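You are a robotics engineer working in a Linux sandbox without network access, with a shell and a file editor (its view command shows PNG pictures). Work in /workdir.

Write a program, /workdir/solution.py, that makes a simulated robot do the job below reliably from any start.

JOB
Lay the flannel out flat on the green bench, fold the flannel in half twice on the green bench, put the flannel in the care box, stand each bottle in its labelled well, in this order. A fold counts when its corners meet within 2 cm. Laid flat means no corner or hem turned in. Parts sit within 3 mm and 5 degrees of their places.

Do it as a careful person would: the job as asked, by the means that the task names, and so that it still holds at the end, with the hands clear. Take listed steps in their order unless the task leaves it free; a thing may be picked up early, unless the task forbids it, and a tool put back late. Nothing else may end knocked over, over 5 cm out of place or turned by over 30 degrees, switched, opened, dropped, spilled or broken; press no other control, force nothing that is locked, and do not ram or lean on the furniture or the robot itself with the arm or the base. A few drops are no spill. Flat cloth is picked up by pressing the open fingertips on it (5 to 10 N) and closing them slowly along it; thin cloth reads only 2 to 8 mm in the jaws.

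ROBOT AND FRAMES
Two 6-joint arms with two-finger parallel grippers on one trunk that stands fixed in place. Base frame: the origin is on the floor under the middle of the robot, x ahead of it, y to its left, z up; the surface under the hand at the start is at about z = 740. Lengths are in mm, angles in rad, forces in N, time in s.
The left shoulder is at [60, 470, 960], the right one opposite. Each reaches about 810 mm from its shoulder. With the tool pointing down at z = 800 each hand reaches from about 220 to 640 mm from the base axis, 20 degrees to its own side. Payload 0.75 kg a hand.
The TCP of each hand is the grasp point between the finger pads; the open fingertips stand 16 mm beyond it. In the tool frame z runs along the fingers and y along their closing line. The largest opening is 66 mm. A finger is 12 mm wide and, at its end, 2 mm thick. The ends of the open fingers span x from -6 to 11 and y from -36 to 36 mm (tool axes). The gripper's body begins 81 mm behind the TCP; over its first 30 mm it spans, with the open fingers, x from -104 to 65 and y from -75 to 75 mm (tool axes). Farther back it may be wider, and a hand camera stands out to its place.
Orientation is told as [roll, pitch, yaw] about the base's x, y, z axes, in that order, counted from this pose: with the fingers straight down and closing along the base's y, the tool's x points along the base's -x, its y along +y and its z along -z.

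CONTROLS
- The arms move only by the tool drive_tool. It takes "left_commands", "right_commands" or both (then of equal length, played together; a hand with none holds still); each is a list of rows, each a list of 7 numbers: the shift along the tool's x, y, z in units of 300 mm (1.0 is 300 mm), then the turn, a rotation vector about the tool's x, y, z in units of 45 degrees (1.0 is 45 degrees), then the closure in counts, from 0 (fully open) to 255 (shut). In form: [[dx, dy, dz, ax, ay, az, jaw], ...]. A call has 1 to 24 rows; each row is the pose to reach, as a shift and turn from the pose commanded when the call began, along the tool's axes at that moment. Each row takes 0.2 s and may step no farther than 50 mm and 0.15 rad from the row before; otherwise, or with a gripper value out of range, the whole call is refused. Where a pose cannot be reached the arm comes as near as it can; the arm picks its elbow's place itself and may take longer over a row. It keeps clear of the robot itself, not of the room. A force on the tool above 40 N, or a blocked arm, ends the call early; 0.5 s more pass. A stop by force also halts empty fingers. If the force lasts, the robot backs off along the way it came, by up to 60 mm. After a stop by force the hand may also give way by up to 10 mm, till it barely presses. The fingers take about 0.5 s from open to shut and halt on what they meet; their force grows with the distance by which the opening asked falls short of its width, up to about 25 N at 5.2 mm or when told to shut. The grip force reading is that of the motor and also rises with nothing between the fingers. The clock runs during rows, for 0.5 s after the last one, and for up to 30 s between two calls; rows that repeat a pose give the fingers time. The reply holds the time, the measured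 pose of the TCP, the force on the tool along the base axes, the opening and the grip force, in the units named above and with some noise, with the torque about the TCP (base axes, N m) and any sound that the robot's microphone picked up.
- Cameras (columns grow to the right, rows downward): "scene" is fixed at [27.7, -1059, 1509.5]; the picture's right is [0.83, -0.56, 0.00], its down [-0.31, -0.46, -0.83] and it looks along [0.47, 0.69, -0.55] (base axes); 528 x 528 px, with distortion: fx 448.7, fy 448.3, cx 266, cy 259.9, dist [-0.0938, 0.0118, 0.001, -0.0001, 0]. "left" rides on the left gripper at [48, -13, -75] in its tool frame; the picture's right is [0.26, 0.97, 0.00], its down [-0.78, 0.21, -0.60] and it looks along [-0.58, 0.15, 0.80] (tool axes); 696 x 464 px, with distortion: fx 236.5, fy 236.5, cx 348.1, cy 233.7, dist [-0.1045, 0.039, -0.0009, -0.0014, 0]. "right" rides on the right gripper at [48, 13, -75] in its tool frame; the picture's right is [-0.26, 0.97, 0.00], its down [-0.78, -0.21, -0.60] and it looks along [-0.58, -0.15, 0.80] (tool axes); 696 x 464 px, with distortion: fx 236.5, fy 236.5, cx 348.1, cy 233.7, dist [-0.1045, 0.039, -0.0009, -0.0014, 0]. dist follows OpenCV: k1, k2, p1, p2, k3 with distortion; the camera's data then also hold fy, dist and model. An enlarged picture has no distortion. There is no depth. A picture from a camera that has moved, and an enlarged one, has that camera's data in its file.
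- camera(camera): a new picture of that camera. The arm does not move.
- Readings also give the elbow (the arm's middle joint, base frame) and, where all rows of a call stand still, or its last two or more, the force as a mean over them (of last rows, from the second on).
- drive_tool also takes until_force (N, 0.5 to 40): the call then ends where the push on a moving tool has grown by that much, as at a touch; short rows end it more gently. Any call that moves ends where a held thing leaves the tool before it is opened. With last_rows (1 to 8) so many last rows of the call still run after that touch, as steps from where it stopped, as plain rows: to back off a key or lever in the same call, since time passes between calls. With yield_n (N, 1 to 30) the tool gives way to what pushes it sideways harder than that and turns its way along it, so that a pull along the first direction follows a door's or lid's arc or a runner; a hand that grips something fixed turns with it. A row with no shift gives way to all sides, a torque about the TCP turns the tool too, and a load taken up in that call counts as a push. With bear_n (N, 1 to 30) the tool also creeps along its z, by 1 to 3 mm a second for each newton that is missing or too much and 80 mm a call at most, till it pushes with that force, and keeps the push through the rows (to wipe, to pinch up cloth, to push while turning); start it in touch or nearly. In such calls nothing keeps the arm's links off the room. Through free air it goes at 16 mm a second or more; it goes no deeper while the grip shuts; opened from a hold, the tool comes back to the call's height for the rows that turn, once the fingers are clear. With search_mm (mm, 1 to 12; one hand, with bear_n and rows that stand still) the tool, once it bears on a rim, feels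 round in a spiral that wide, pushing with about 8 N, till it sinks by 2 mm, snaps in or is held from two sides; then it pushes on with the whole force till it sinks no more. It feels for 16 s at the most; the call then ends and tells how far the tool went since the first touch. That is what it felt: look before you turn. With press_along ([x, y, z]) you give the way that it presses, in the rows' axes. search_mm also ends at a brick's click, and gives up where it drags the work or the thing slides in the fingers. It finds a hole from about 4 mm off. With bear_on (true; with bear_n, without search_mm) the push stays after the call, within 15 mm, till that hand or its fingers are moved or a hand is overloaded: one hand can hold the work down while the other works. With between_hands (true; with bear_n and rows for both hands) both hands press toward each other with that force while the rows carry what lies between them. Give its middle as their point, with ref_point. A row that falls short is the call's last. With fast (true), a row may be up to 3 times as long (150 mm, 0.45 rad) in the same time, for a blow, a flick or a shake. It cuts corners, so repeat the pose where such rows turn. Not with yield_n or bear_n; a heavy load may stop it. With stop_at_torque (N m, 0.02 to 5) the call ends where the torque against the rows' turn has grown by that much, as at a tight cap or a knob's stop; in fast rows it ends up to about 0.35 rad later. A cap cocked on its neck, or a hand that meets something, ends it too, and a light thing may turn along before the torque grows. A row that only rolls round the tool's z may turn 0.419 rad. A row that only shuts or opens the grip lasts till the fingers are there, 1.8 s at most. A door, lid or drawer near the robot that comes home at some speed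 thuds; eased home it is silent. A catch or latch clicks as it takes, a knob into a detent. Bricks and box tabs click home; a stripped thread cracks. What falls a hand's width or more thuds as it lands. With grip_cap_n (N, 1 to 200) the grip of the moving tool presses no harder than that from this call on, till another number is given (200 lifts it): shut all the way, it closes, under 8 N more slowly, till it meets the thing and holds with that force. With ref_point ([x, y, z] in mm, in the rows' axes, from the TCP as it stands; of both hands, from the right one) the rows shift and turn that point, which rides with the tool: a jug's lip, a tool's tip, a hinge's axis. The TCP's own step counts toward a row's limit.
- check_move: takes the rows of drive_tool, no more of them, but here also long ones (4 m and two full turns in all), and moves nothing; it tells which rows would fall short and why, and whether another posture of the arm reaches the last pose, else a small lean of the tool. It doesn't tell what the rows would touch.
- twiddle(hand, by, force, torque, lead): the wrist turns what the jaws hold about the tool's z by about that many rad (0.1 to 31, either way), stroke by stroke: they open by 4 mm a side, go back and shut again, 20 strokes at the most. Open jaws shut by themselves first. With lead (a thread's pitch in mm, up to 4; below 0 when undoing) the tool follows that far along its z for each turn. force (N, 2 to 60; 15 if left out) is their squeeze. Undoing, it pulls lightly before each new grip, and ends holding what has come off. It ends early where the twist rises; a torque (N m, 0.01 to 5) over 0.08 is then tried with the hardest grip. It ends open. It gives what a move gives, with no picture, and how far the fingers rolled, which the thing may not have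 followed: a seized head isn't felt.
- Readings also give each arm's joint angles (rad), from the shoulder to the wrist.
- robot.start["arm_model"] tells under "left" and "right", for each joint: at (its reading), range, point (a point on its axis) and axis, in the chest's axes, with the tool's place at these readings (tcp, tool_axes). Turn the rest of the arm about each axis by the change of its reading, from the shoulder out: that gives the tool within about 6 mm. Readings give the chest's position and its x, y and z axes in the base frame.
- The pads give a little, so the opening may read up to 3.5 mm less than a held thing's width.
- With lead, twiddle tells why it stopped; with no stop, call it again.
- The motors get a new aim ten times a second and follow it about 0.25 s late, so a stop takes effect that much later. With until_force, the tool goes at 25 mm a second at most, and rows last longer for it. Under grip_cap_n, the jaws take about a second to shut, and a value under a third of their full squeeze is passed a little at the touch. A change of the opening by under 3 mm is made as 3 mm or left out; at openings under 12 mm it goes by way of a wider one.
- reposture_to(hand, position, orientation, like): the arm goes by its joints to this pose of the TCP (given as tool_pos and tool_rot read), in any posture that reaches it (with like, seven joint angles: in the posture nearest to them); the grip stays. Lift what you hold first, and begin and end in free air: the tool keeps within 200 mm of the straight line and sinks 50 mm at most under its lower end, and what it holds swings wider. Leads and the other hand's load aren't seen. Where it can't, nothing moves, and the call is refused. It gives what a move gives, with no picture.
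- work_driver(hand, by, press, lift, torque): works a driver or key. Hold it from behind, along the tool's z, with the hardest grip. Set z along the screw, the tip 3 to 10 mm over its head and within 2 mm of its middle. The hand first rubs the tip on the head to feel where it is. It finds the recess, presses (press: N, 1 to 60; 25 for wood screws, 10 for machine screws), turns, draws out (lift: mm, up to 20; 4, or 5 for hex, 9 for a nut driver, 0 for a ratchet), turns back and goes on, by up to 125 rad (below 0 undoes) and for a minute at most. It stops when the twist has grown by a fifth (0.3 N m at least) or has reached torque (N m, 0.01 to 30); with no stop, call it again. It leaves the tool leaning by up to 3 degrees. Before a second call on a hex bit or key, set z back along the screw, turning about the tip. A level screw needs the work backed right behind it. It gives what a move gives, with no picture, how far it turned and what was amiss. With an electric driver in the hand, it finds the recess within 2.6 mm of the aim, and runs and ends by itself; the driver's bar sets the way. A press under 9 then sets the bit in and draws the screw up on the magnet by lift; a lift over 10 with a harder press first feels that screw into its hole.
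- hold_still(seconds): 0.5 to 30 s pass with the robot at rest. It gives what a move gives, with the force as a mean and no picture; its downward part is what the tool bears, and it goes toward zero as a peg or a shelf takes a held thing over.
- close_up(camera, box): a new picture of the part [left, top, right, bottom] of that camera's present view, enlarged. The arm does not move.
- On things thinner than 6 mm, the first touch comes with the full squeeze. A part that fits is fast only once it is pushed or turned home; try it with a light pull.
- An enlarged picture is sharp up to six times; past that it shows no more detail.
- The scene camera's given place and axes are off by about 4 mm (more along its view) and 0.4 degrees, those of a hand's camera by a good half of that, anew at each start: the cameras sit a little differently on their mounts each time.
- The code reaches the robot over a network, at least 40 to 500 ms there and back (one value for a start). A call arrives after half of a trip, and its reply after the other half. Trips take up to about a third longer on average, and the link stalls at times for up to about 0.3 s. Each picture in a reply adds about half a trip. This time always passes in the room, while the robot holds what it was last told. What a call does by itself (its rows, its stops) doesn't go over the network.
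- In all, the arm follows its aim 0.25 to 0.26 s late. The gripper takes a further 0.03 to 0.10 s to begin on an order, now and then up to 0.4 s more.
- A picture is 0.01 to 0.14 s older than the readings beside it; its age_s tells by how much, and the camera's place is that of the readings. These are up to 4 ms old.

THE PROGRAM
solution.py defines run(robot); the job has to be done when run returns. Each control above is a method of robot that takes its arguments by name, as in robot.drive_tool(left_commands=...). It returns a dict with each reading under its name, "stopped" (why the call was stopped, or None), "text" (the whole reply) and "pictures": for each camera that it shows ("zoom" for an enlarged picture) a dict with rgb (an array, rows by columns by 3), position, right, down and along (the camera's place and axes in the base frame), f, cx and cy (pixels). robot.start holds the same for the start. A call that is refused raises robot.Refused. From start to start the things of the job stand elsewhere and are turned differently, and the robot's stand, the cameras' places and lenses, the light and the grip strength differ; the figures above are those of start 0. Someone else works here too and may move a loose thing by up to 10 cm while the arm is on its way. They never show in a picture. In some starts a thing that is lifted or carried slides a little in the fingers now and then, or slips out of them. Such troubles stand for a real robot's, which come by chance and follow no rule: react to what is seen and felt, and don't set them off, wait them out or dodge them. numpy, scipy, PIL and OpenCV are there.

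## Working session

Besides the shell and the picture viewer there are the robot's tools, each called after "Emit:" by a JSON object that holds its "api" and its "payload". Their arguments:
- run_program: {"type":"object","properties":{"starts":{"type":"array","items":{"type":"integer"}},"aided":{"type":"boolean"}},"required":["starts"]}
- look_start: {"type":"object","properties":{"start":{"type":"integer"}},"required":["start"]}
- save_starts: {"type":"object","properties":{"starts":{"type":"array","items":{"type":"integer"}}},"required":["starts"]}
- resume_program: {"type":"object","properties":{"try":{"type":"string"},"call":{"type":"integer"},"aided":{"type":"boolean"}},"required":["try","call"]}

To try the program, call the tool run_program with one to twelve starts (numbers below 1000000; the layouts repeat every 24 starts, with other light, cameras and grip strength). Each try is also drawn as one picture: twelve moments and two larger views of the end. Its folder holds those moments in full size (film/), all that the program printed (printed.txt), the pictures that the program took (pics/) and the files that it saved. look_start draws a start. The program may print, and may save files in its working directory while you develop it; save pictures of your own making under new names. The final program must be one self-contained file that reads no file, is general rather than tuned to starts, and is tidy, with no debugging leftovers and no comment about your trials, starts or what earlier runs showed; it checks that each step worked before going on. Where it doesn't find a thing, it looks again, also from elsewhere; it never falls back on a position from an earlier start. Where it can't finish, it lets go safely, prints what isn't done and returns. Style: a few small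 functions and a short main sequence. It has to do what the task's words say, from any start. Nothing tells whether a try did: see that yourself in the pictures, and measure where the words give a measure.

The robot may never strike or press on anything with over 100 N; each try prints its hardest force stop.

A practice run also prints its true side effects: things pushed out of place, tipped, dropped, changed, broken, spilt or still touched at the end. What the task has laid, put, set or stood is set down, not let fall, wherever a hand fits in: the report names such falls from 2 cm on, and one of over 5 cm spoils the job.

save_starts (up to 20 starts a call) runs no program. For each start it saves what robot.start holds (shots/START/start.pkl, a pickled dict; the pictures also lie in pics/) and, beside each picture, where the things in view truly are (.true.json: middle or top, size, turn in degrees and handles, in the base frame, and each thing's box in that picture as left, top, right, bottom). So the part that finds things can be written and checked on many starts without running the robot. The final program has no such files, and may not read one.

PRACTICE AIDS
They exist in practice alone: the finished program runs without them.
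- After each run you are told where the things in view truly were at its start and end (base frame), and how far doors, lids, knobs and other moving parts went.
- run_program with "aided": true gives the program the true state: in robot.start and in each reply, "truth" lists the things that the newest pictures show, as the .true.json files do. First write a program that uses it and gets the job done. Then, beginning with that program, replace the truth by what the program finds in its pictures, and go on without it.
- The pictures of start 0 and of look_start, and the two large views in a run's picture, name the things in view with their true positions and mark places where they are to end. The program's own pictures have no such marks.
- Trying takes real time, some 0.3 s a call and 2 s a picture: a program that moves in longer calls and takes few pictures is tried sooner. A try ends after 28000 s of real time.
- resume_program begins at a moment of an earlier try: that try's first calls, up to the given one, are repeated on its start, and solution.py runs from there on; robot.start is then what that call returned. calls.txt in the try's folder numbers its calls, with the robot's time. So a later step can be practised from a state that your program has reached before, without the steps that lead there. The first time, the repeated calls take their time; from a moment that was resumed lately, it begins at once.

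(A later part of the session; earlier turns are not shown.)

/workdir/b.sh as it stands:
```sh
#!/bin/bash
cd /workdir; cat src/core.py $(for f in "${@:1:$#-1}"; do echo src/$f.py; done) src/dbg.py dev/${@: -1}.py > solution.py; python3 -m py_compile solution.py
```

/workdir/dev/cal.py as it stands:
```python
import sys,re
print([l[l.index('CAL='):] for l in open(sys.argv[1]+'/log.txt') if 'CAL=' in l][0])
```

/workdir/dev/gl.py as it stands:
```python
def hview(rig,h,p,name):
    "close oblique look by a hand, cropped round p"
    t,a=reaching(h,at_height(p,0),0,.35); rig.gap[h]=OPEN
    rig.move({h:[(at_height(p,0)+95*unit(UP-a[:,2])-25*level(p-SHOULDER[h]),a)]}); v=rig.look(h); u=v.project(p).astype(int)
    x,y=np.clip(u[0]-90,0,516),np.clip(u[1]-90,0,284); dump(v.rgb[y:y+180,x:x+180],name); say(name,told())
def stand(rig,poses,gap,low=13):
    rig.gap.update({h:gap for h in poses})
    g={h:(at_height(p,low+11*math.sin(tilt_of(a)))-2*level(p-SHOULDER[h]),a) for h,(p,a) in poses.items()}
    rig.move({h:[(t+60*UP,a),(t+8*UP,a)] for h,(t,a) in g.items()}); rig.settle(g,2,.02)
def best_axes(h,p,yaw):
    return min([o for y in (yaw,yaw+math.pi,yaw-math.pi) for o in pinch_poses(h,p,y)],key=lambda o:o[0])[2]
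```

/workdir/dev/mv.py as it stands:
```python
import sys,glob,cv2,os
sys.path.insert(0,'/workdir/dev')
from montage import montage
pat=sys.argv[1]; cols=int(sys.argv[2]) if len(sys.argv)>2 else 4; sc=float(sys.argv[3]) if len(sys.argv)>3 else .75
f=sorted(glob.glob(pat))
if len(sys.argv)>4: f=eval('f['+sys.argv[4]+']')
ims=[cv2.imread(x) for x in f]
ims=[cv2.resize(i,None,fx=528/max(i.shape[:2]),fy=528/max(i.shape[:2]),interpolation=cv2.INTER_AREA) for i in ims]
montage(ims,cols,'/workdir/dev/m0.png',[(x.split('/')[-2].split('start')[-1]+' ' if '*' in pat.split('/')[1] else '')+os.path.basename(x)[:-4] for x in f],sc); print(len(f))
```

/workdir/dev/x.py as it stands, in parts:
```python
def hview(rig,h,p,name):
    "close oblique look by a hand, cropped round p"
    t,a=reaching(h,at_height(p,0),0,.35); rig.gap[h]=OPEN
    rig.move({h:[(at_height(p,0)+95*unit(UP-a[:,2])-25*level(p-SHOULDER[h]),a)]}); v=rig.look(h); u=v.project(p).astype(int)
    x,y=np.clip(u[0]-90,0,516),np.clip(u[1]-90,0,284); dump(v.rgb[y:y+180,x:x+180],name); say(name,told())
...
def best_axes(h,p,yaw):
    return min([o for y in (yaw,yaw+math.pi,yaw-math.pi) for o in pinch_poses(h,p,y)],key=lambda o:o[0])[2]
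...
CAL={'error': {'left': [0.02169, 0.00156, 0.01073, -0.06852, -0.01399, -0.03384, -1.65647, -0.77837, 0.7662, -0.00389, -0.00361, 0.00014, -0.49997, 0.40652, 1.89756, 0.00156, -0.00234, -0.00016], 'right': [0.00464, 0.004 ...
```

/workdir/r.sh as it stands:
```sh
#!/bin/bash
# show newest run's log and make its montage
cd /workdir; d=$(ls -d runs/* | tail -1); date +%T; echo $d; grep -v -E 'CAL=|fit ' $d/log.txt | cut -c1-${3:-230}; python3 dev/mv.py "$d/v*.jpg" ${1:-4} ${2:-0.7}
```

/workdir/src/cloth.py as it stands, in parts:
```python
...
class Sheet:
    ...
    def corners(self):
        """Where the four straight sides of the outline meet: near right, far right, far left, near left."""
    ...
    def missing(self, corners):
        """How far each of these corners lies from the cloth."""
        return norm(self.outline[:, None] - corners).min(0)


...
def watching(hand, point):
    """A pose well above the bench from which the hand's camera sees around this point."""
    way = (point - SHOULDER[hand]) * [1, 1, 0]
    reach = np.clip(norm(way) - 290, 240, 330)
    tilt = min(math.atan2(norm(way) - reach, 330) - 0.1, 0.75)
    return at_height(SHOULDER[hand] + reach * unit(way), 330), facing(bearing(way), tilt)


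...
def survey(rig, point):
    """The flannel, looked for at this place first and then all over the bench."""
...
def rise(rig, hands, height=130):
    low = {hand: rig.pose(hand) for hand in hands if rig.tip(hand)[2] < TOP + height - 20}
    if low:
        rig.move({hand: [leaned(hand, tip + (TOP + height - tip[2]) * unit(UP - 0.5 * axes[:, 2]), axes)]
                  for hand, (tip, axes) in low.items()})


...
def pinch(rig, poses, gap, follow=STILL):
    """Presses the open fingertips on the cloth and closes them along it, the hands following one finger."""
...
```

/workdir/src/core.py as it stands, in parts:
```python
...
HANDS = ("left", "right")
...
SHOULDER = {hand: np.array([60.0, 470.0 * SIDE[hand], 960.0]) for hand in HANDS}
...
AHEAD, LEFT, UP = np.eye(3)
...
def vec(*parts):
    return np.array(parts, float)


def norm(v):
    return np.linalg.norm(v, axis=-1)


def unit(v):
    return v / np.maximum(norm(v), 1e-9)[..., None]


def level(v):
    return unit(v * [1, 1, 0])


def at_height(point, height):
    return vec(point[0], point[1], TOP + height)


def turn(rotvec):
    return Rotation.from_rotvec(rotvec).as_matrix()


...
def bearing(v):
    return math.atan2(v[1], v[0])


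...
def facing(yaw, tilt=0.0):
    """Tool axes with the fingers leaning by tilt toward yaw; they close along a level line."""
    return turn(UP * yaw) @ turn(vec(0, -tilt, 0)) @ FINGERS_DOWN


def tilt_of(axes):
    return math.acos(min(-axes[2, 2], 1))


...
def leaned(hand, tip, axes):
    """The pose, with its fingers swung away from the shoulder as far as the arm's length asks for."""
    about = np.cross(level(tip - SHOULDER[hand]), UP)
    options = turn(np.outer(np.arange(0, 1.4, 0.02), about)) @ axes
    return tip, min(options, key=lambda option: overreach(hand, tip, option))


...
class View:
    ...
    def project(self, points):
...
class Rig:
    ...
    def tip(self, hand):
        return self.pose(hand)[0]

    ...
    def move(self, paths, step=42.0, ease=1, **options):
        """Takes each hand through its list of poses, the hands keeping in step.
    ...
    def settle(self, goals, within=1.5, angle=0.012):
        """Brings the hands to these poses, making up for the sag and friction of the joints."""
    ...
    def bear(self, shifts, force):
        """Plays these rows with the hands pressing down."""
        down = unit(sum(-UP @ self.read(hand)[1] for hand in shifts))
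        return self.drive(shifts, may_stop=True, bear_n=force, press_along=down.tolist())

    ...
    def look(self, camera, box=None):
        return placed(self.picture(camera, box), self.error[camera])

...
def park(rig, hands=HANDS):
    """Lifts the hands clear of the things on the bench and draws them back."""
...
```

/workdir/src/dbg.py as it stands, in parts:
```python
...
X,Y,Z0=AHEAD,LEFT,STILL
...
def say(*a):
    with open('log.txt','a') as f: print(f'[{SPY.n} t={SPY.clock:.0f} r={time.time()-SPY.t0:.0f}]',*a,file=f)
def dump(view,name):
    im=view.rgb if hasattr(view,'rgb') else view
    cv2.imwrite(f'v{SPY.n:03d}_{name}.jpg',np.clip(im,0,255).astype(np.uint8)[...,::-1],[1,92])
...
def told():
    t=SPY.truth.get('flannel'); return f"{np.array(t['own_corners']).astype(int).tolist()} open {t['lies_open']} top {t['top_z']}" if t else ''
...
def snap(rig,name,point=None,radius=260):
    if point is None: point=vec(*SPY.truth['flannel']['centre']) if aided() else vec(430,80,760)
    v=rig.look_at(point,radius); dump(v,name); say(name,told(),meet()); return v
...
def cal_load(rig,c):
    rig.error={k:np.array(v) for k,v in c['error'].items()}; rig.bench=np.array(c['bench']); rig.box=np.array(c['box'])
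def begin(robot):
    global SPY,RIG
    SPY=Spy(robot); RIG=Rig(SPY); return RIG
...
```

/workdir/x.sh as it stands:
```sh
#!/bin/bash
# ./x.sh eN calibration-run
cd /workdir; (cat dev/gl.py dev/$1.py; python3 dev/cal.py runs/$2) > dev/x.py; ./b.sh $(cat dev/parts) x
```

View /workdir/dev/m1.png

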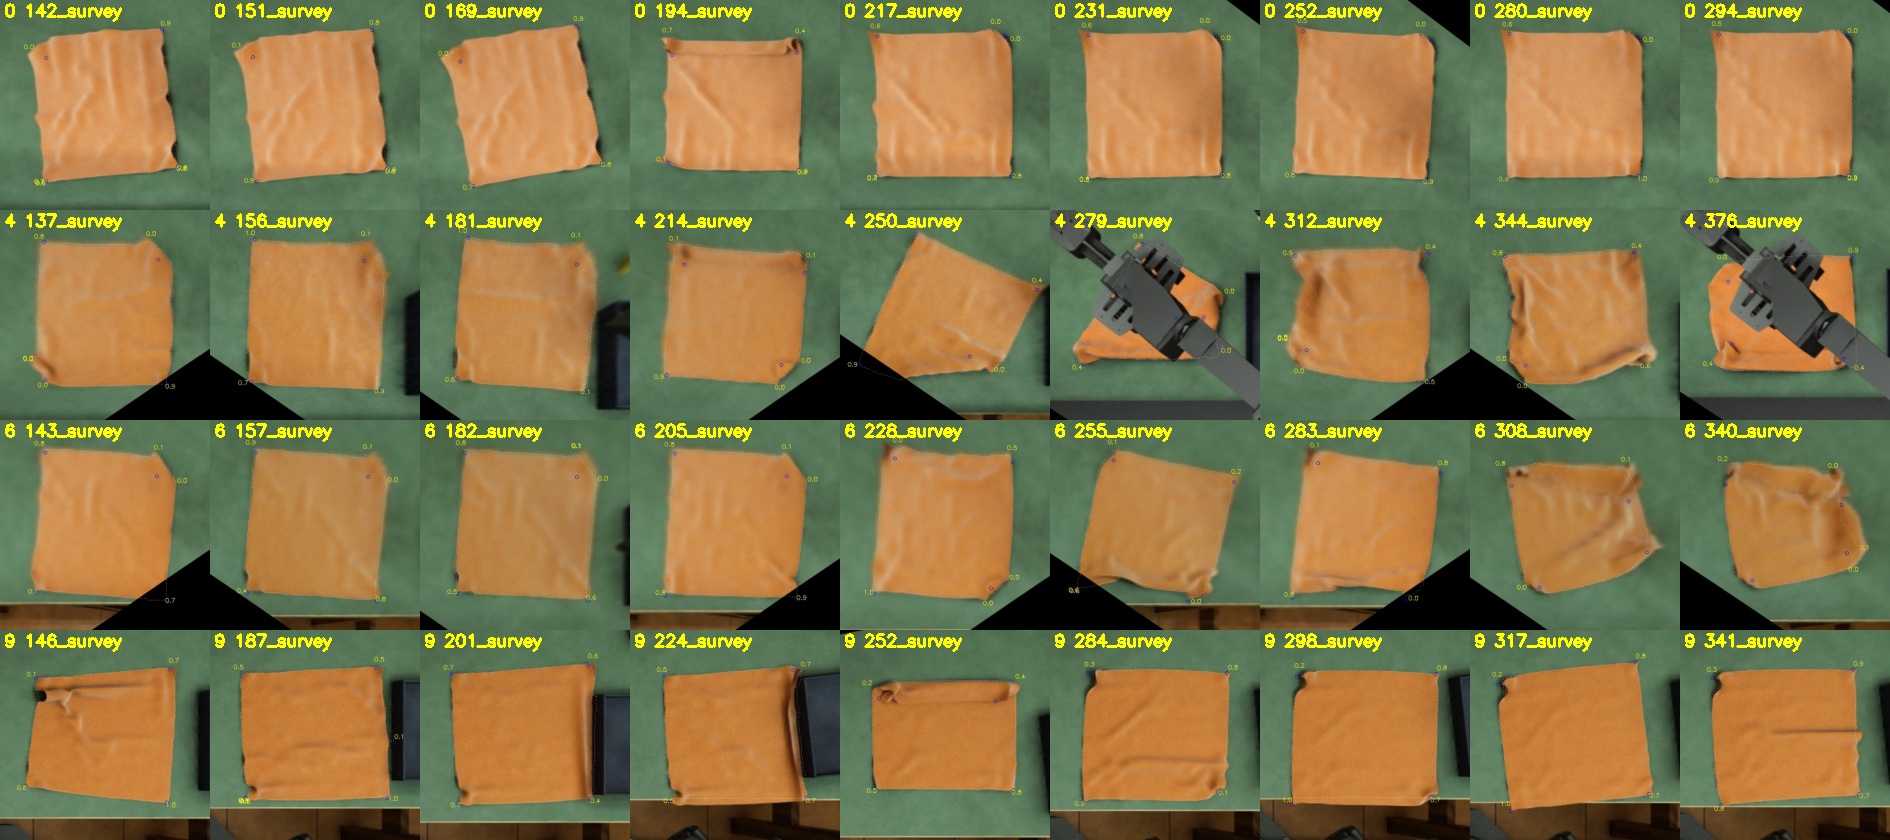

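View /workdir/dev/m0.png

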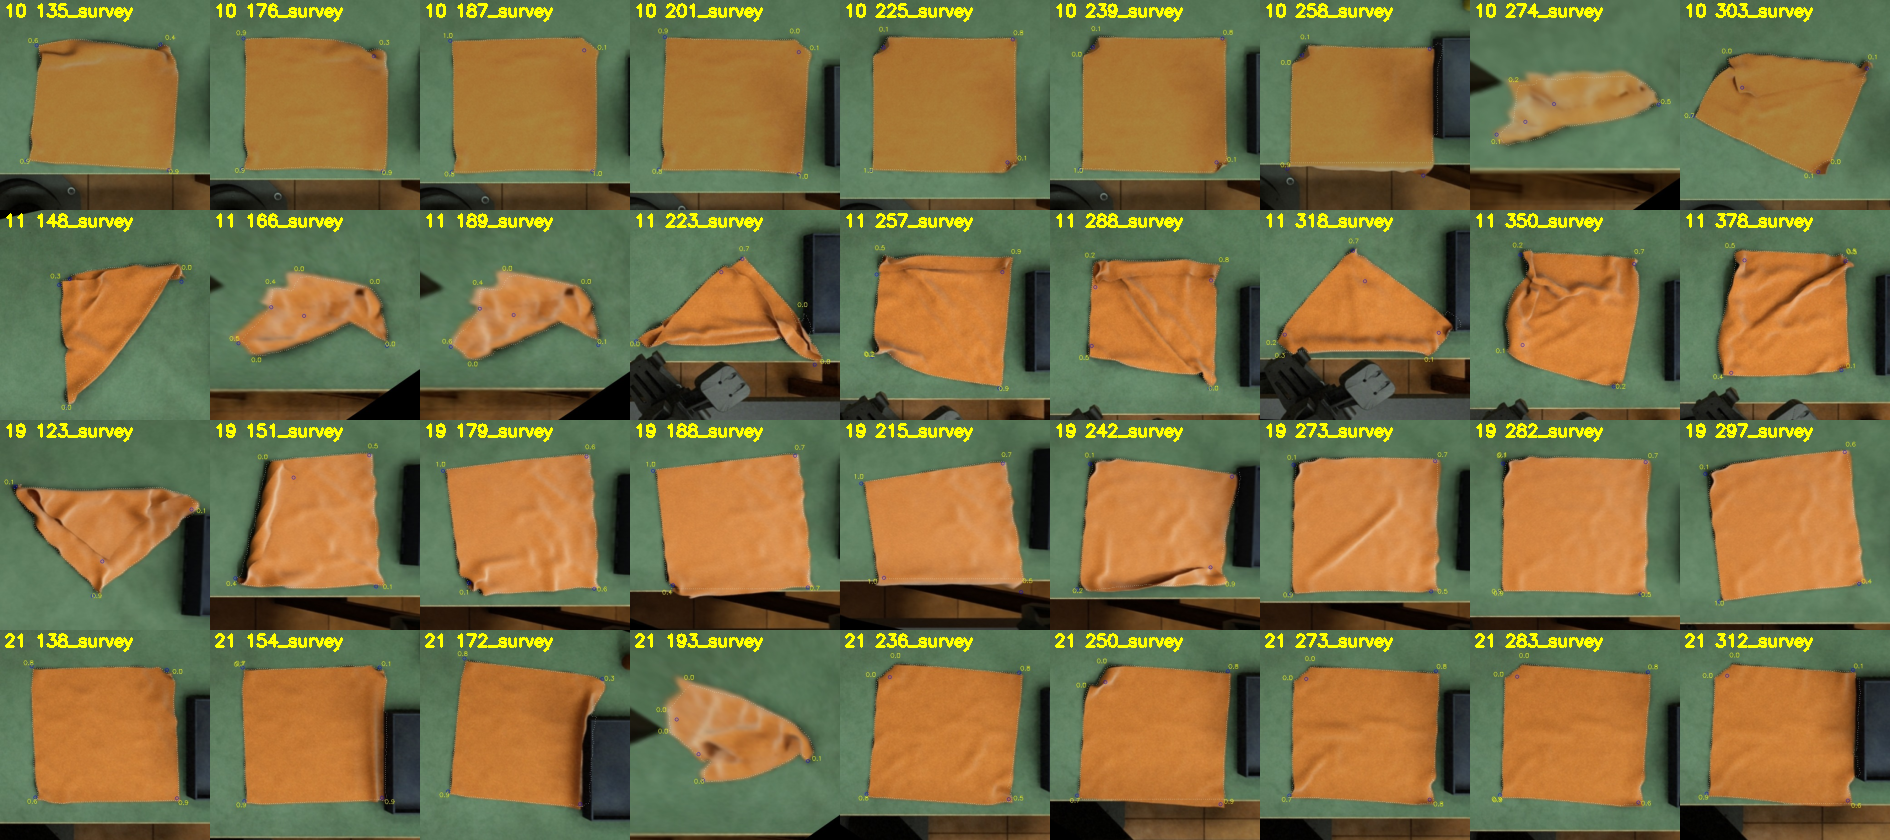

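```bash
cd /workdir && cat > dev/ears.py <<'E'
import sys,glob,re,ast,numpy as np
for d in sorted(glob.glob('/workdir/runs/'+sys.argv[1]+'_*')):
    if len(sys.argv)>2 and d.split('start')[1] not in sys.argv[2].split(','): continue
    out=[];own=None;n=0
    for l in open(d+'/log.txt'):
        if 'survey area' in l:
            own=np.array(ast.literal_eval(re.search(r'\[\[.*\]\]',l).group(0))); op=float(re.search(r'open ([\d.]+)',l).group(1))
            if op>.85:
                n+=1; D=np.linalg.norm(own[:,None]-own,axis=-1); r=np.linalg.norm((own-own.mean(0))[:,:2],axis=1)
                out.append(f'<{op} r{(r-215).round().astype(int).tolist()} z{(own[:,2]-741).tolist()}>')
                if n>1: break
            else: out.append(f'<{op}>')
        m=re.search(r"pinch True (\d+) \[\('(.)', \[([-\d.]+), ([-\d.]+)\], ([\d.]+)",l)
        if m:
            p=np.array([float(m.group(3)),float(m.group(4))]); dd=np.linalg.norm(own[:,:2]-p,axis=1); out.append(f'{m.group(2)}{dd.argmin()}:{dd.min():.0f}')
    print(d.split('/')[-1],' '.join(out))
E
python3 dev/ears.py 047; python3 dev/ears.py 046 0,1,2,3,6,8,9,11,13
```

```text
047_start0 <0.17> l3:41 <0.35> l0:51 r3:44 <0.77> l2:26 r3:26 <0.96 r[-4, -39, -6, -16] z[1, 0, 1, 0]> <0.97 r[-3, -33, -9, -14] z[1, 0, 1, 0]>
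047_start1 <0.28> l3:27 r1:25 <0.52> l3:27 r2:31 <0.97 r[-4, -1, -7, 1] z[0, 0, 0, 1]>
047_start10 <0.24> l3:26 <0.58> l1:30 r3:8 <0.7> l1:29 r2:30 <0.89 r[-27, -16, -4, -24] z[0, 0, 4, 1]> l1:28 r2:43 <0.95 r[-2, -15, -5, -34] z[0, 0, 0, 0]>
047_start11 <0.22> l2:26 <0.37> l0:33 r2:49 <0.48> l3:16 r2:47 <0.47> l0:65 <0.37> <0.38> l2:35 r0:50 <0.46> l2:30 r1:18 <0.79> l2:40 r3:28 <0.71> l1:11 r3:19 <0.57> l1:26 r2:22 <0.76> l1:26 r2:17 <0.77>
047_start14 <0.23> l3:28 <0.52> l1:25 r3:11 <0.69> l1:22 r0:34 <0.98 r[-1, -6, 1, -3] z[0, 0, 0, 5]> <0.99 r[-1, -1, 0, 1] z[0, 1, 0, 5]>
047_start19 <0.22> l1:31 <0.27> l3:19 r1:28 <0.57> l0:33 <0.56> l3:23 r0:35 <0.82> l3:29 r0:19 <0.95 r[-5, -11, -3, -41] z[5, 0, 0, 0]> <0.97 r[1, -10, -4, -29] z[5, 0, 0, 0]>
047_start21 <0.23> l3:30 <0.45> l0:29 r3:12 <0.89 r[-9, -19, 0, -55] z[0, 5, 0, 25]> l1:25 r2:42 <0.99 r[-1, -10, 2, -17] z[0, 0, 3, 10]>
047_start3 <0.24> l3:23 r1:23 <0.49> l3:25 r2:32 <0.97 r[-6, -2, -5, 2] z[0, 2, 6, 1]> l3:24 r2:31 <0.97 r[-1, -25, -4, -10] z[0, 0, 0, 0]>
047_start4 <0.24> l1:31 <0.39> l3:18 r2:31 <0.87 r[-8, -69, -7, -41] z[0, 0, 11, 1]> l3:21 r2:33 <0.95 r[-5, -42, -10, -26] z[0, 0, 2, 0]>
047_start5 <0.28> l3:24 <0.39> l1:24 r3:16 <0.47> l1:26 <0.48> l1:44 r2:14 <0.86 r[-22, -29, -11, -22] z[7, 0, 0, 14]> l2:25 r3:38 <0.98 r[-3, -8, 1, -5] z[7, 0, 2, 0]>
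047_start6 <0.23> l1:30 <0.41> l3:17 r1:32 <0.59> l3:20 r2:36 <0.97 r[-3, -44, -2, -19] z[0, 0, 3, 0]> <0.98 r[-3, -43, -5, -17] z[0, 0, 3, 0]>
047_start9 <0.25> l3:28 <0.5> l1:29 r3:17 <0.68> l0:24 r3:34 <0.9 r[-29, -16, -4, -5] z[0, 0, 0, 14]> l1:24 r2:49 <0.95 r[-9, -12, 0, -14] z[0, 0, 0, 16]>
046_start0 <0.17> l2:24 <0.37> l0:17 r2:52 <0.51> l0:26 r1:26 <0.89 r[-40, -18, -13, -7] z[3, 0, 2, 1]> l3:25 r2:25 <0.98 r[2, -19, 0, -10] z[0, 0, 4, 0]>
046_start1 <0.28> l3:28 r1:28 <0.52> l3:25 r2:35 <0.92 r[-15, -31, -24, -16] z[0, 0, 0, 1]> l3:23 r2:34 <0.92 r[-12, -34, -18, -22] z[0, 0, 1, 1]>
046_start11 <0.22> l2:28 <0.37> l0:33 r2:11 <0.51> l3:15 r2:47 <0.81> l0:31 r3:28 <0.91 r[-4, -18, -7, -48] z[6, 0, 15, 9]> l1:28 r2:32 <0.95 r[2, -16, -2, -37] z[7, 1, 4, 12]>
046_start13 <0.23> l1:27 <0.41> l3:26 r1:23 <0.51> l3:26 r0:29 <0.98 r[-8, -5, -3, -4] z[15, 17, 0, 0]> l3:27 r0:34 <1.0 r[1, -8, 2, -1] z[3, 17, 0, 0]>
046_start2 <0.24> l3:24 r1:58 <0.42> l3:19 r2:42 <0.46> l3:27 r0:23 <0.98 r[1, -4, 3, -2] z[0, 0, 1, 0]>
046_start3 <0.24> l3:23 r1:26 <0.52> l3:24 r2:38 <0.93 r[-7, -3, -13, -12] z[0, 8, 12, 3]> l0:23 r1:38 <0.97 r[-11, -5, -7, -9] z[0, 3, 12, 0]>
046_start6 <0.23> l1:29 <0.41> l3:18 r1:32 <0.63> l0:43 r1:27 <0.99 r[-3, -5, 3, -4] z[0, 0, 0, 0]> l2:39 r1:33 <0.99 r[-4, -6, 1, -5] z[0, 0, 1, 0]>
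046_start8 <0.24> l3:33 <0.64> l0:24 r3:25 <0.98 r[-6, -3, 1, -8] z[7, 6, 0, 9]> l1:31 r2:40 <0.96 r[4, -38, -1, -53] z[3, 0, 4, 0]>
046_start9 <0.25> l3:29 <0.58> l2:120 r3:18 <0.63> l1:24 r0:30 <0.98 r[-4, -5, -2, -3] z[6, 1, 0, 0]>
```

```bash
cd /workdir && cat > dev/g2.py <<'E'
def run(robot):
    rig=begin(robot); cal_load(rig,CAL); s=survey(rig,vec(450,0,740)); c=s.corners(); say(c[:,:2].tolist())
    park(rig,['left']); h='right'; k=c[1]; out=unit(k-s.middle); snap(rig,'c',k-20*out,60); hview(rig,h,k-15*out,'R0')
    p=k-62*out; A=best_axes(h,p,bearing(out)+math.pi/2); say('yaw',bearing(-A[:,0]),tilt_of(A))
    pinch(rig,{h:(p,A)},30); snap(rig,'pinched',k-20*out,60); dump(rig.look(h),'cam')
    rig.move({h:[(at_height(rig.tip(h),35),A)]},10); snap(rig,'up35',k-20*out+20*UP,60); dump(rig.look(h),'cam')
    rig.move({h:[(at_height(rig.tip(h),80),A)]},10); snap(rig,'up80',k-20*out+50*UP,60); dump(rig.look(h),'cam')
E
./x.sh g2 047_start4; grep survey runs/047_start4/log.txt | cut -c1-200 | head -5
```

```text
[59 t=77 r=68] survey area 22208 sides [143. 185. 116. 224.] miss [20.  4. 16. 12.] bulk [0.09, 0.26, 0.0, 0.01] [[501, 184, 741], [438, 103, 741], [414, 166, 742], [473, 348, 742]] open 0.24 top 812.
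[73 t=110 r=137] survey area 37456 sides [221.  88. 303. 307.] miss [22. 19.  3. 36.] bulk [0.01, 0.16, 0.05, 0.02] [[407, 52, 741], [395, -60, 750], [286, 79, 741], [444, 264, 741]] open 0.39 top 773
[105 t=171 r=274] survey area 81482 sides [291. 280. 316. 273.] miss [ 3. 27.  9. 28.] bulk [0.02, 0.15, 0.0, 0.0] [[624, 119, 741], [538, -109, 741], [291, -127, 752], [344, 146, 742]] open 0.87 top 
[137 t=228 r=412] survey area 89838 sides [307. 291. 312. 296.] miss [11. 28.  4. 22.] bulk [0.0, 0.1, 0.0, 0.01] [[591, 161, 741], [553, -90, 741], [278, -110, 743], [288, 158, 741]] open 0.95 top 76
[156 t=275 r=463] survey area 91060 sides [317. 294. 313. 290.] miss [ 7. 34.  3.  8.] bulk [0.0, 0.07, 0.0, 0.01] [[601, 99, 741], [555, -141, 741], [273, -177, 741], [290, 107, 741]] open 0.98 top 7
```

Emit:
{"api": "resume_program", "payload": {"try": "047_start4", "call": 137, "aided": true}}

```text
start 4: the program ran to its end; ended at 250 s after 21 calls; force stops 0; side effects: ck flannel is still touched; picture: runs/048_start4/film.png
truly, at the start (base frame, mm): flannel middle [460.0, 199.0, 765.0], its own corners [[501.0, 184.0, 741.0], [438.0, 103.0, 741.0], [414.0, 166.0, 742.0], [473.0, 348.0, 742.0]], 24% lying open; green bench top [498.0, -80.0, 740.0], turned -90.0 degrees; care box top [368.0, -344.0, 744.0], turned -90.0 degrees; polish bottle middle [630.0, -526.0, 791.0], turned 46.0 degrees; oil bottle middle [573.0, -292.0, 785.0], turned -140.0 degrees; care box middle [368.0, -370.0, 756.0], turned -90.0 degrees
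truly, at the end (base frame, mm): flannel middle [446.0, -2.0, 755.0], its own corners [[614.0, 124.0, 741.0], [546.0, -79.0, 789.0], [297.0, -134.0, 744.0], [305.0, 143.0, 741.0]], 89% lying open; green bench top [498.0, -80.0, 740.0], turned -90.0 degrees; care box top [368.0, -344.0, 744.0], turned -90.0 degrees; polish bottle middle [630.0, -526.0, 791.0], turned 46.0 degrees; oil bottle middle [573.0, -292.0, 785.0], turned -140.0 degrees; blue plug middle [416.0, 590.0, 747.0], turned -90.0 degrees; blue lead middle [299.0, 650.0, 743.0]; care box middle [368.0, -370.0, 756.0], turned -90.0 degrees; blue plug middle [416.0, 710.0, 747.0], turned -90.0 degrees; white plug middle [409.0, 759.0, 746.0], turned -90.0 degrees
```

```bash
cd /workdir && ./r.sh 4 0.75
```

```text
15:56:19
runs/048_start4
[5 t=230 r=4] survey area 89674 sides [308. 291. 312. 295.] miss [11. 28.  4. 21.] bulk [0.0, 0.09, 0.0, 0.0] [[591, 161, 741], [553, -90, 741], [278, -110, 743], [288, 158, 741]] open 0.95 top 761.0
[5 t=230 r=4] [[277.58660888671875, -118.6281967163086], [585.5147094726562, -122.21263122558594], [586.1473388671875, 168.46824645996094], [274.55389404296875, 176.534423828125]]
[7 t=233 r=6] c [[591, 161, 741], [553, -90, 741], [278, -110, 743], [288, 158, 741]] open 0.95 top 761.0 [254, 268, 276, 303, 363, 414]
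[9 t=236 r=8] R0 [[591, 161, 741], [553, -90, 741], [278, -110, 743], [288, 158, 741]] open 0.95 top 761.0
[9 t=236 r=8] yaw 0.8027879467204865 0.3500000000000001
[13 t=245 r=20] pinch True 30 [('r', [541.0, -79.0], 1.9, 'd', 10)]
[14 t=245 r=22] pinched [[597, 155, 741], [549, -86, 741], [284, -120, 743], [289, 156, 741]] open 0.95 top 762.0 [246, 267, 276, 308, 355, 417]
[17 t=246 r=26] up35 [[600, 147, 741], [543, -89, 741], [282, -119, 743], [289, 155, 741]] open 0.92 top 758.0 [243, 263, 274, 311, 352, 415]
[20 t=249 r=32] up80 [[614, 124, 741], [547, -78, 789], [297, -134, 744], [305, 143, 741]] open 0.89 top 825.0 [218, 260, 277, 310, 331, 409]
9
```

View /workdir/dev/m0.png

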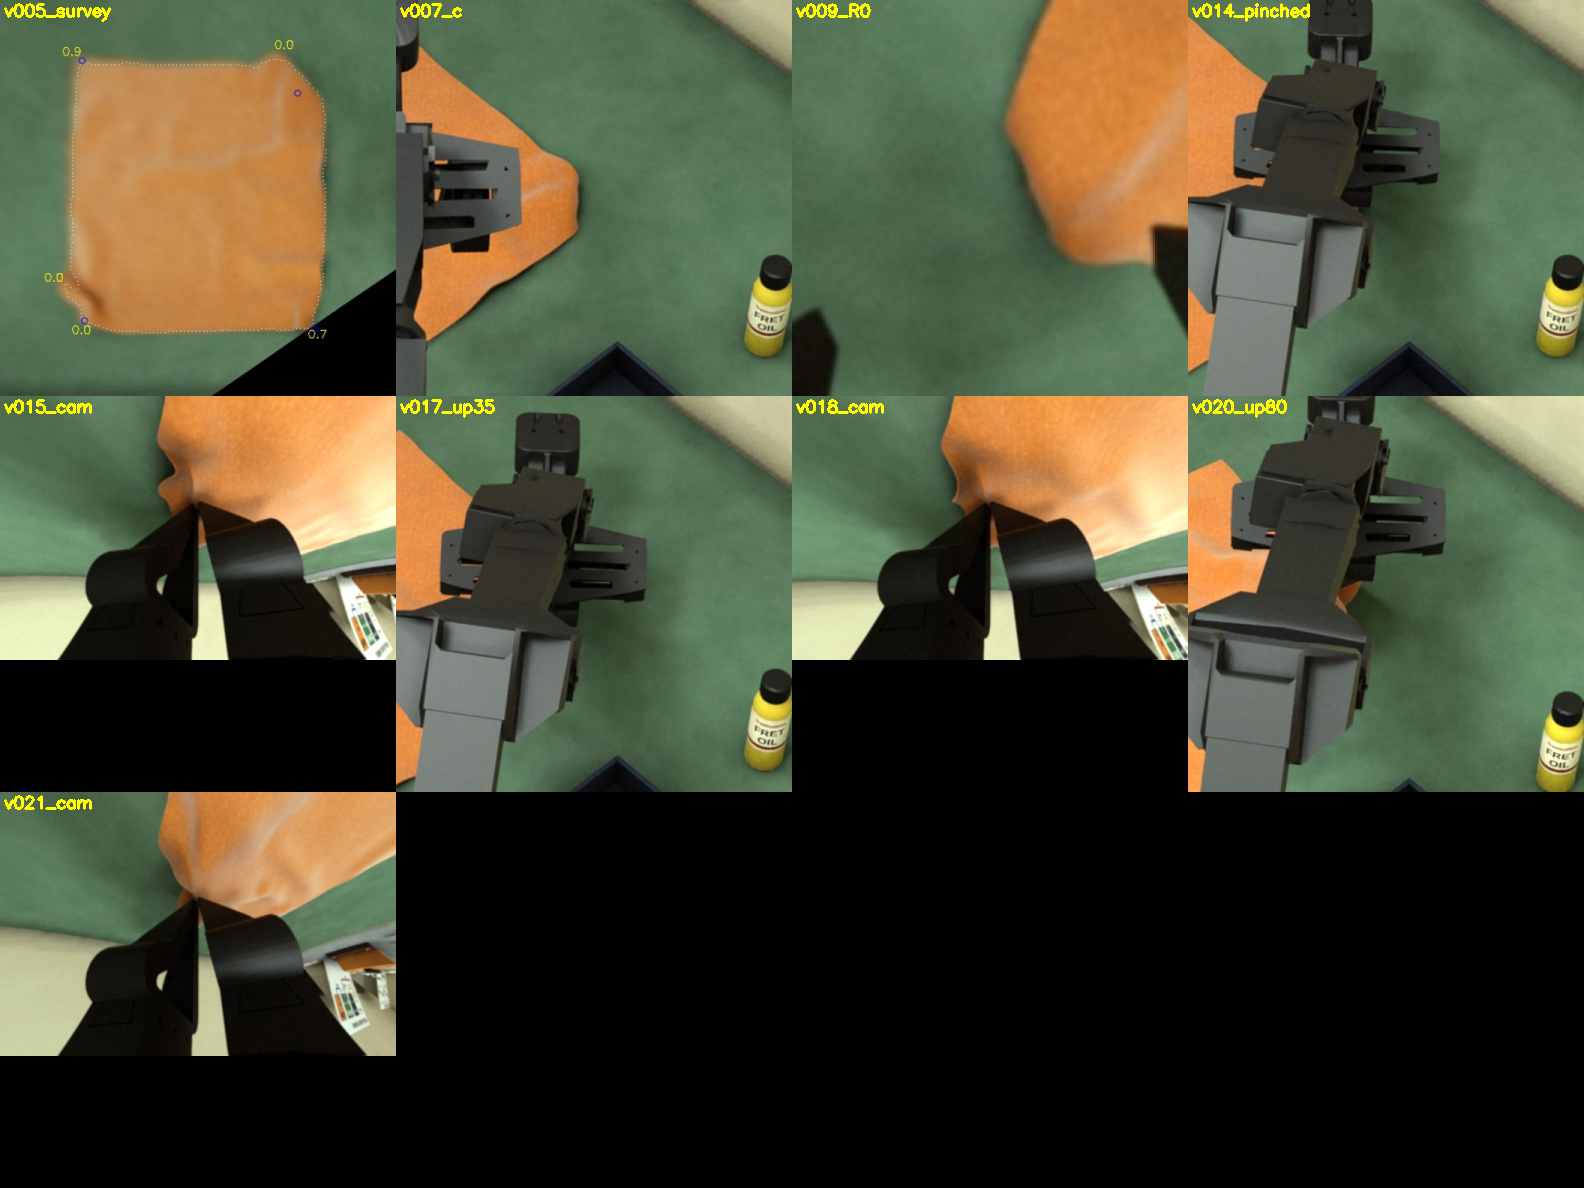

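```bash
cd /workdir && cat > dev/g3.py <<'E'
def lv(rig,p,name):
    "zoomed look by the left hand"
    v=rig.look('left'); u=v.project(p).astype(int); v=rig.look('left',[u[0]-60,u[1]-60,u[0]+60,u[1]+60]); dump(v,name); say(name,own()[1],'tip',rig.tip('right'))
def run(robot):
    rig=begin(robot); cal_load(rig,CAL); k=vec(585.5,-122,740); out=unit(vec(1,-1,0)); h='right'
    rig.move({'left':[(vec(520,170,800),facing(-1.3,.75))]})
    p=k-54*out; A=best_axes(h,p,bearing(out)+math.pi/2); side=np.cross(out,UP)
    pinch(rig,{h:(p,A)},28,-0.8*out); lv(rig,k-30*out,'pinched'); t=rig.tip(h)
    def at(d,z,r): return leaned(h,at_height(t+d*out,z),turn(side*r)@A)
    rig.move({h:[at(0,40,.3),at(0,52,.85)]},10); lv(rig,k-30*out,'rolled')
    rig.move({h:[at(-12,30,.85)]},8); lv(rig,k-30*out,'mid')
    rig.move({h:[at(-28,16,.8)]},8); lv(rig,k-30*out,'down')
    rig.move({h:[at(-30,14,0)]},8); lv(rig,k-30*out,'back')
    rig.bear({h:[(Z0,Z0,g) for g in [0]*8+[*np.linspace(4,30,8)]]},4); lv(rig,k-30*out,'opened')
    rise(rig,[h],80); lv(rig,k-30*out,'free'); say(told())
E
./x.sh g3 047_start4
```

```text
(no output)
```

Emit:
{"api": "resume_program", "payload": {"try": "047_start4", "call": 137, "aided": true}}

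```text
start 4: the program ran to its end; ended at 260 s after 29 calls; force stops 0; side effects: none; picture: runs/049_start4/film.png
truly, at the start (base frame, mm): flannel middle [460.0, 199.0, 765.0], its own corners [[501.0, 184.0, 741.0], [438.0, 103.0, 741.0], [414.0, 166.0, 742.0], [473.0, 348.0, 742.0]], 24% lying open; green bench top [498.0, -80.0, 740.0], turned -90.0 degrees; care box top [368.0, -344.0, 744.0], turned -90.0 degrees; polish bottle middle [630.0, -526.0, 791.0], turned 46.0 degrees; oil bottle middle [573.0, -292.0, 785.0], turned -140.0 degrees; care box middle [368.0, -370.0, 756.0], turned -90.0 degrees
truly, at the end (base frame, mm): flannel middle [429.0, 21.0, 742.0], its own corners [[591.0, 161.0, 741.0], [542.0, -93.0, 741.0], [277.0, -110.0, 742.0], [288.0, 158.0, 741.0]], 95% lying open; green bench top [498.0, -80.0, 740.0], turned -90.0 degrees; care box top [368.0, -344.0, 744.0], turned -90.0 degrees; polish bottle middle [630.0, -526.0, 791.0], turned 46.0 degrees; oil bottle middle [573.0, -292.0, 785.0], turned -140.0 degrees; care box middle [368.0, -370.0, 756.0], turned -90.0 degrees; blue plug middle [416.0, 590.0, 747.0], turned -90.0 degrees
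```

```bash
cd /workdir && ./r.sh 4 0.6
```

```text
15:59:22
runs/049_start4
[9 t=244 r=17] pinch True 28 [('r', [547.0, -84.0], 1.7, 'd', 3)]
[11 t=244 r=19] pinched [547. -80. 740.] tip [550.2 -78.9 747.2]
[14 t=247 r=24] rolled [540. -88. 741.] tip [539.6 -74.4 781.6]
[17 t=249 r=26] mid [540. -88. 741.] tip [544.8 -72.5 772.9]
[20 t=251 r=29] down [540. -88. 741.] tip [532.3 -60.3 757.6]
[23 t=253 r=34] back [538. -90. 741.] tip [523.  -57.8 748. ]
[26 t=258 r=42] opened [543. -89. 741.] tip [524.5 -50.4 746.2]
[29 t=260 r=44] free [542. -93. 741.] tip [515.6 -62.5 794.8]
[29 t=260 r=44] [[591, 161, 741], [542, -93, 741], [277, -110, 742], [288, 158, 741]] open 0.95 top 756.0
7
```

View /workdir/dev/m0.png

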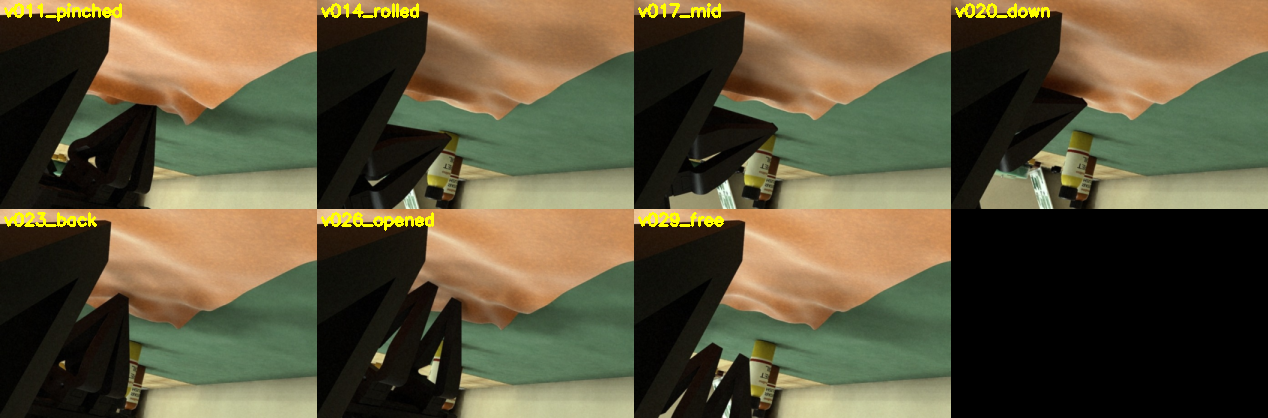

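```bash
cd /workdir && sed -i 's/p=k-54\*out/p=k-60*out/; s/pinch(rig,{h:(p,A)},28,-0.8\*out)/pinch(rig,{h:(p,A)},42)/; s/dump(v,name); say(name,own/dump(v.rgb[::-1,::-1],name); say(name,own/; s/vec(520,170,800),facing(-1.3,.75)/vec(500,160,800),facing(-1.25,.7)/; s/u\[0\]-60,u\[1\]-60,u\[0\]+60,u\[1\]+60/u[0]-48,u[1]-40,u[0]+48,u[1]+40/' dev/g3.py; ./x.sh g3 047_start4
```

```text
(no output)
```

Emit:
{"api": "resume_program", "payload": {"try": "047_start4", "call": 137, "aided": true}}

```text
start 4: the program ran to its end; ended at 263 s after 29 calls; force stops 0; side effects: none; picture: runs/050_start4/film.png
truly, at the start (base frame, mm): flannel middle [460.0, 199.0, 765.0], its own corners [[501.0, 184.0, 741.0], [438.0, 103.0, 741.0], [414.0, 166.0, 742.0], [473.0, 348.0, 742.0]], 24% lying open; green bench top [498.0, -80.0, 740.0], turned -90.0 degrees; care box top [368.0, -344.0, 744.0], turned -90.0 degrees; polish bottle middle [630.0, -526.0, 791.0], turned 46.0 degrees; oil bottle middle [573.0, -292.0, 785.0], turned -140.0 degrees; care box middle [368.0, -370.0, 756.0], turned -90.0 degrees
truly, at the end (base frame, mm): flannel middle [435.0, 17.0, 742.0], its own corners [[597.0, 156.0, 741.0], [533.0, -72.0, 742.0], [283.0, -119.0, 743.0], [288.0, 157.0, 741.0]], 92% lying open; green bench top [498.0, -80.0, 740.0], turned -90.0 degrees; care box top [368.0, -344.0, 744.0], turned -90.0 degrees; polish bottle middle [630.0, -526.0, 791.0], turned 46.0 degrees; oil bottle middle [573.0, -292.0, 785.0], turned -140.0 degrees; care box middle [368.0, -370.0, 756.0], turned -90.0 degrees; blue plug middle [416.0, 590.0, 747.0], turned -90.0 degrees
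```

```bash
cd /workdir && ./r.sh 4 0.6
```

```text
16:00:52
runs/050_start4
[9 t=246 r=19] pinch True 42 [('r', [543.0, -80.0], 1.9, 'd', 5)]
[11 t=246 r=22] pinched [548. -81. 740.] tip [549.2 -77.1 747.3]
[14 t=250 r=29] rolled [543. -80. 761.] tip [543.1 -77.2 780.6]
[17 t=252 r=33] mid [545. -73. 751.] tip [542.7 -68.9 772.1]
[20 t=253 r=37] down [536. -67. 741.] tip [531.1 -60.1 758.4]
[23 t=256 r=43] back [521. -61. 741.] tip [523.9 -55.8 749.1]
[26 t=260 r=52] opened [534. -64. 740.] tip [526.4 -49.4 747. ]
[29 t=262 r=56] free [533. -72. 742.] tip [516.7 -61.2 794.1]
[29 t=262 r=56] [[597, 156, 741], [533, -72, 742], [283, -119, 743], [288, 157, 741]] open 0.92 top 761.0
7
```

View /workdir/dev/m0.png

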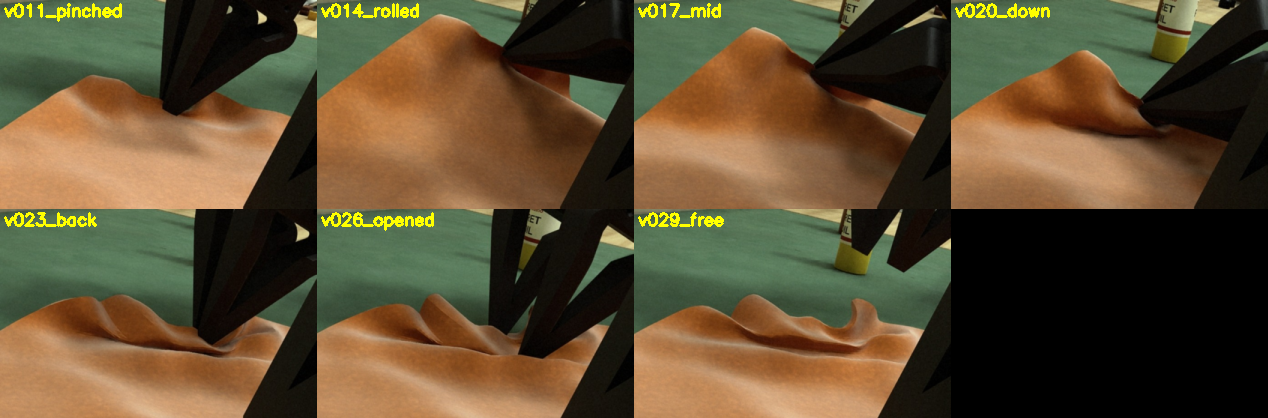

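```bash
cd /workdir && grep survey runs/047_start10/log.txt | cut -c1-200 | sed -n 8,10p; cat > dev/g4.py <<'E'
def lv(rig,h,p,name):
    "zoomed look by a hand"
    v=rig.look(h); u=np.clip(v.project(p).astype(int),[49,41],[646,422]); v=rig.look(h,[u[0]-48,u[1]-40,u[0]+48,u[1]+40]); dump(v.rgb[::-1,::-1],name); c=own(); say(name,c[norm(c-p).argmin()],'tip',rig.tip('right' if h=='left' else 'left'))
def run(robot):
    rig=begin(robot); cal_load(rig,CAL); s=survey(rig,vec(470,0,740)); c=s.corners(); say(c[:,:2].tolist()); miss=s.missing(c)
    for n,h,o,eye in ((0,'right','left',(vec(330,50,800),facing(-1.5,.6))),(2,'left','right',(vec(540,-40,800),facing(1.1,.6)))):
        k=c[n]; out=unit(k-s.middle); rig.move({o:[eye]}); lv(rig,o,k,'before')
        p=k-(miss[n]+22)*out; A=best_axes(h,p,bearing(out)); say('yaw',bearing(-A[:,0]),tilt_of(A)); rig.gap[h]=0
        rig.move({h:[(at_height(p,90),A),(at_height(p,25),A)]}); rig.settle({h:(at_height(p,16),A)}); lv(rig,o,k,'inside')
        q=k-(miss[n]-4)*out-4*level(k-SHOULDER[h])
        rig.move({h:[(at_height(q,14),A)]},6); rig.settle({h:(at_height(q,14),A)}); lv(rig,o,k,'pushed')
        rig.bear({h:[(Z0,Z0,0)]*12},5); lv(rig,o,k,'pressed')
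        rise(rig,[h],80); lv(rig,o,k,'free'); rise(rig,HANDS); rig.move({x:[watching(x,s.middle)] for x in HANDS})
    survey(rig,vec(470,0,740))
E
./x.sh g4 047_start10
```

```text
[225 t=384 r=690] survey area 90320 sides [292. 309. 291. 312.] miss [21.  1. 27.  2.] bulk [0.04, 0.01, 0.28, 0.0] [[362, 167, 741], [631, 139, 771], [649, -145, 747], [379, -133, 755]] open 0.98 top
[239 t=416 r=729] survey area 90261 sides [294. 309. 288. 313.] miss [21.  2. 27.  1.] bulk [0.04, 0.02, 0.26, 0.0] [[322, 126, 741], [590, 98, 771], [609, -186, 747], [337, -173, 755]] open 0.98 top 
[258 t=458 r=779] survey area 81254 sides [252. 322. 256. 315.] miss [ 5.  7. 26.  1.] bulk [0.0, 0.0, 0.22, 0.0] [[289, 80, 713], [538, 48, 771], [552, -232, 748], [274, -218, 733]] open 0.91 top 771
```

Emit:
{"api": "resume_program", "payload": {"try": "047_start10", "call": 225, "aided": true}}

```text
start 10: the program ran to its end; ended at 437 s after 55 calls; force stops 0; side effects: none; picture: runs/051_start10/film.png
truly, at the start (base frame, mm): flannel middle [456.0, 218.0, 766.0], its own corners [[498.0, 197.0, 741.0], [421.0, 123.0, 741.0], [430.0, 179.0, 741.0], [494.0, 366.0, 756.0]], 24% lying open; green bench top [598.0, -80.0, 740.0], turned -90.0 degrees; care box top [468.0, -344.0, 744.0], turned -90.0 degrees; polish bottle middle [757.0, -342.0, 791.0], turned -23.0 degrees; oil bottle middle [651.0, -315.0, 785.0], turned 169.0 degrees; saddle middle [508.0, -880.0, 747.0], turned -95.0 degrees; height wheel middle [463.0, -945.0, 744.0], turned -90.0 degrees; saddle middle [558.0, -880.0, 747.0], turned -91.0 degrees
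truly, at the end (base frame, mm): flannel middle [492.0, -6.0, 741.0], its own corners [[350.0, 152.0, 741.0], [619.0, 118.0, 757.0], [637.0, -159.0, 747.0], [358.0, -153.0, 756.0]], 99% lying open; green bench top [598.0, -80.0, 740.0], turned -90.0 degrees; care box top [467.0, -344.0, 744.0], turned -90.0 degrees; polish bottle middle [757.0, -342.0, 791.0], turned -23.0 degrees; oil bottle middle [651.0, -315.0, 785.0], turned 169.0 degrees; care box middle [468.0, -370.0, 756.0], turned -90.0 degrees
```

```bash
cd /workdir && ./r.sh 6 0.55
```

```text
16:11:32
runs/051_start10
[5 t=386 r=4] survey area 90333 sides [292. 309. 291. 312.] miss [21.  1. 27.  2.] bulk [0.04, 0.01, 0.28, 0.0] [[362, 167, 741], [631, 139, 771], [649, -145, 747], [379, -133, 755]] open 0.98 top 771.0
[5 t=386 r=4] [[356.5284729003906, -152.44210815429688], [648.5609741210938, -148.48977661132812], [653.6658325195312, 160.83633422851562], [362.931884765625, 159.29806518554688]]
[8 t=390 r=7] before [ 379. -133.  755.] tip [ 273.  -225.4 1066.4]
[8 t=390 r=7] yaw 0.8119839791429393 0.0
[13 t=395 r=11] inside [ 379. -133.  755.] tip [ 387.4 -119.9  755.5]
[19 t=400 r=17] pushed [ 358. -153.  756.] tip [ 365.9 -143.   754.3]
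[22 t=404 r=22] pressed [ 360. -151.  756.] tip [ 367.8 -140.2  743.5]
[25 t=405 r=25] free [ 358. -153.  756.] tip [ 363.2 -144.2  801.7]
[30 t=412 r=31] before [617. 125. 771.] tip [ 287.   235.5 1070.3]
[30 t=412 r=31] yaw -0.38831459115989714 0.6499999999999999
[38 t=421 r=40] inside [618. 118. 750.] tip [618.1 125.8 754.1]
[43 t=425 r=45] pushed [619. 118. 757.] tip [635.  145.7 753. ]
[46 t=428 r=49] pressed [619. 118. 757.] tip [634.6 146.6 745.4]
[49 t=430 r=51] free [619. 118. 757.] tip [616.7 157.1 798.5]
[55 t=436 r=55] survey area 90686 sides [293. 310. 288. 314.] miss [17.  2. 21.  1.] bulk [0.04, 0.02, 0.14, 0.0] [[350, 152, 741], [619, 118, 757], [637, -159, 747], [358, -153, 756]] open 0.99 top 757.0
12
```

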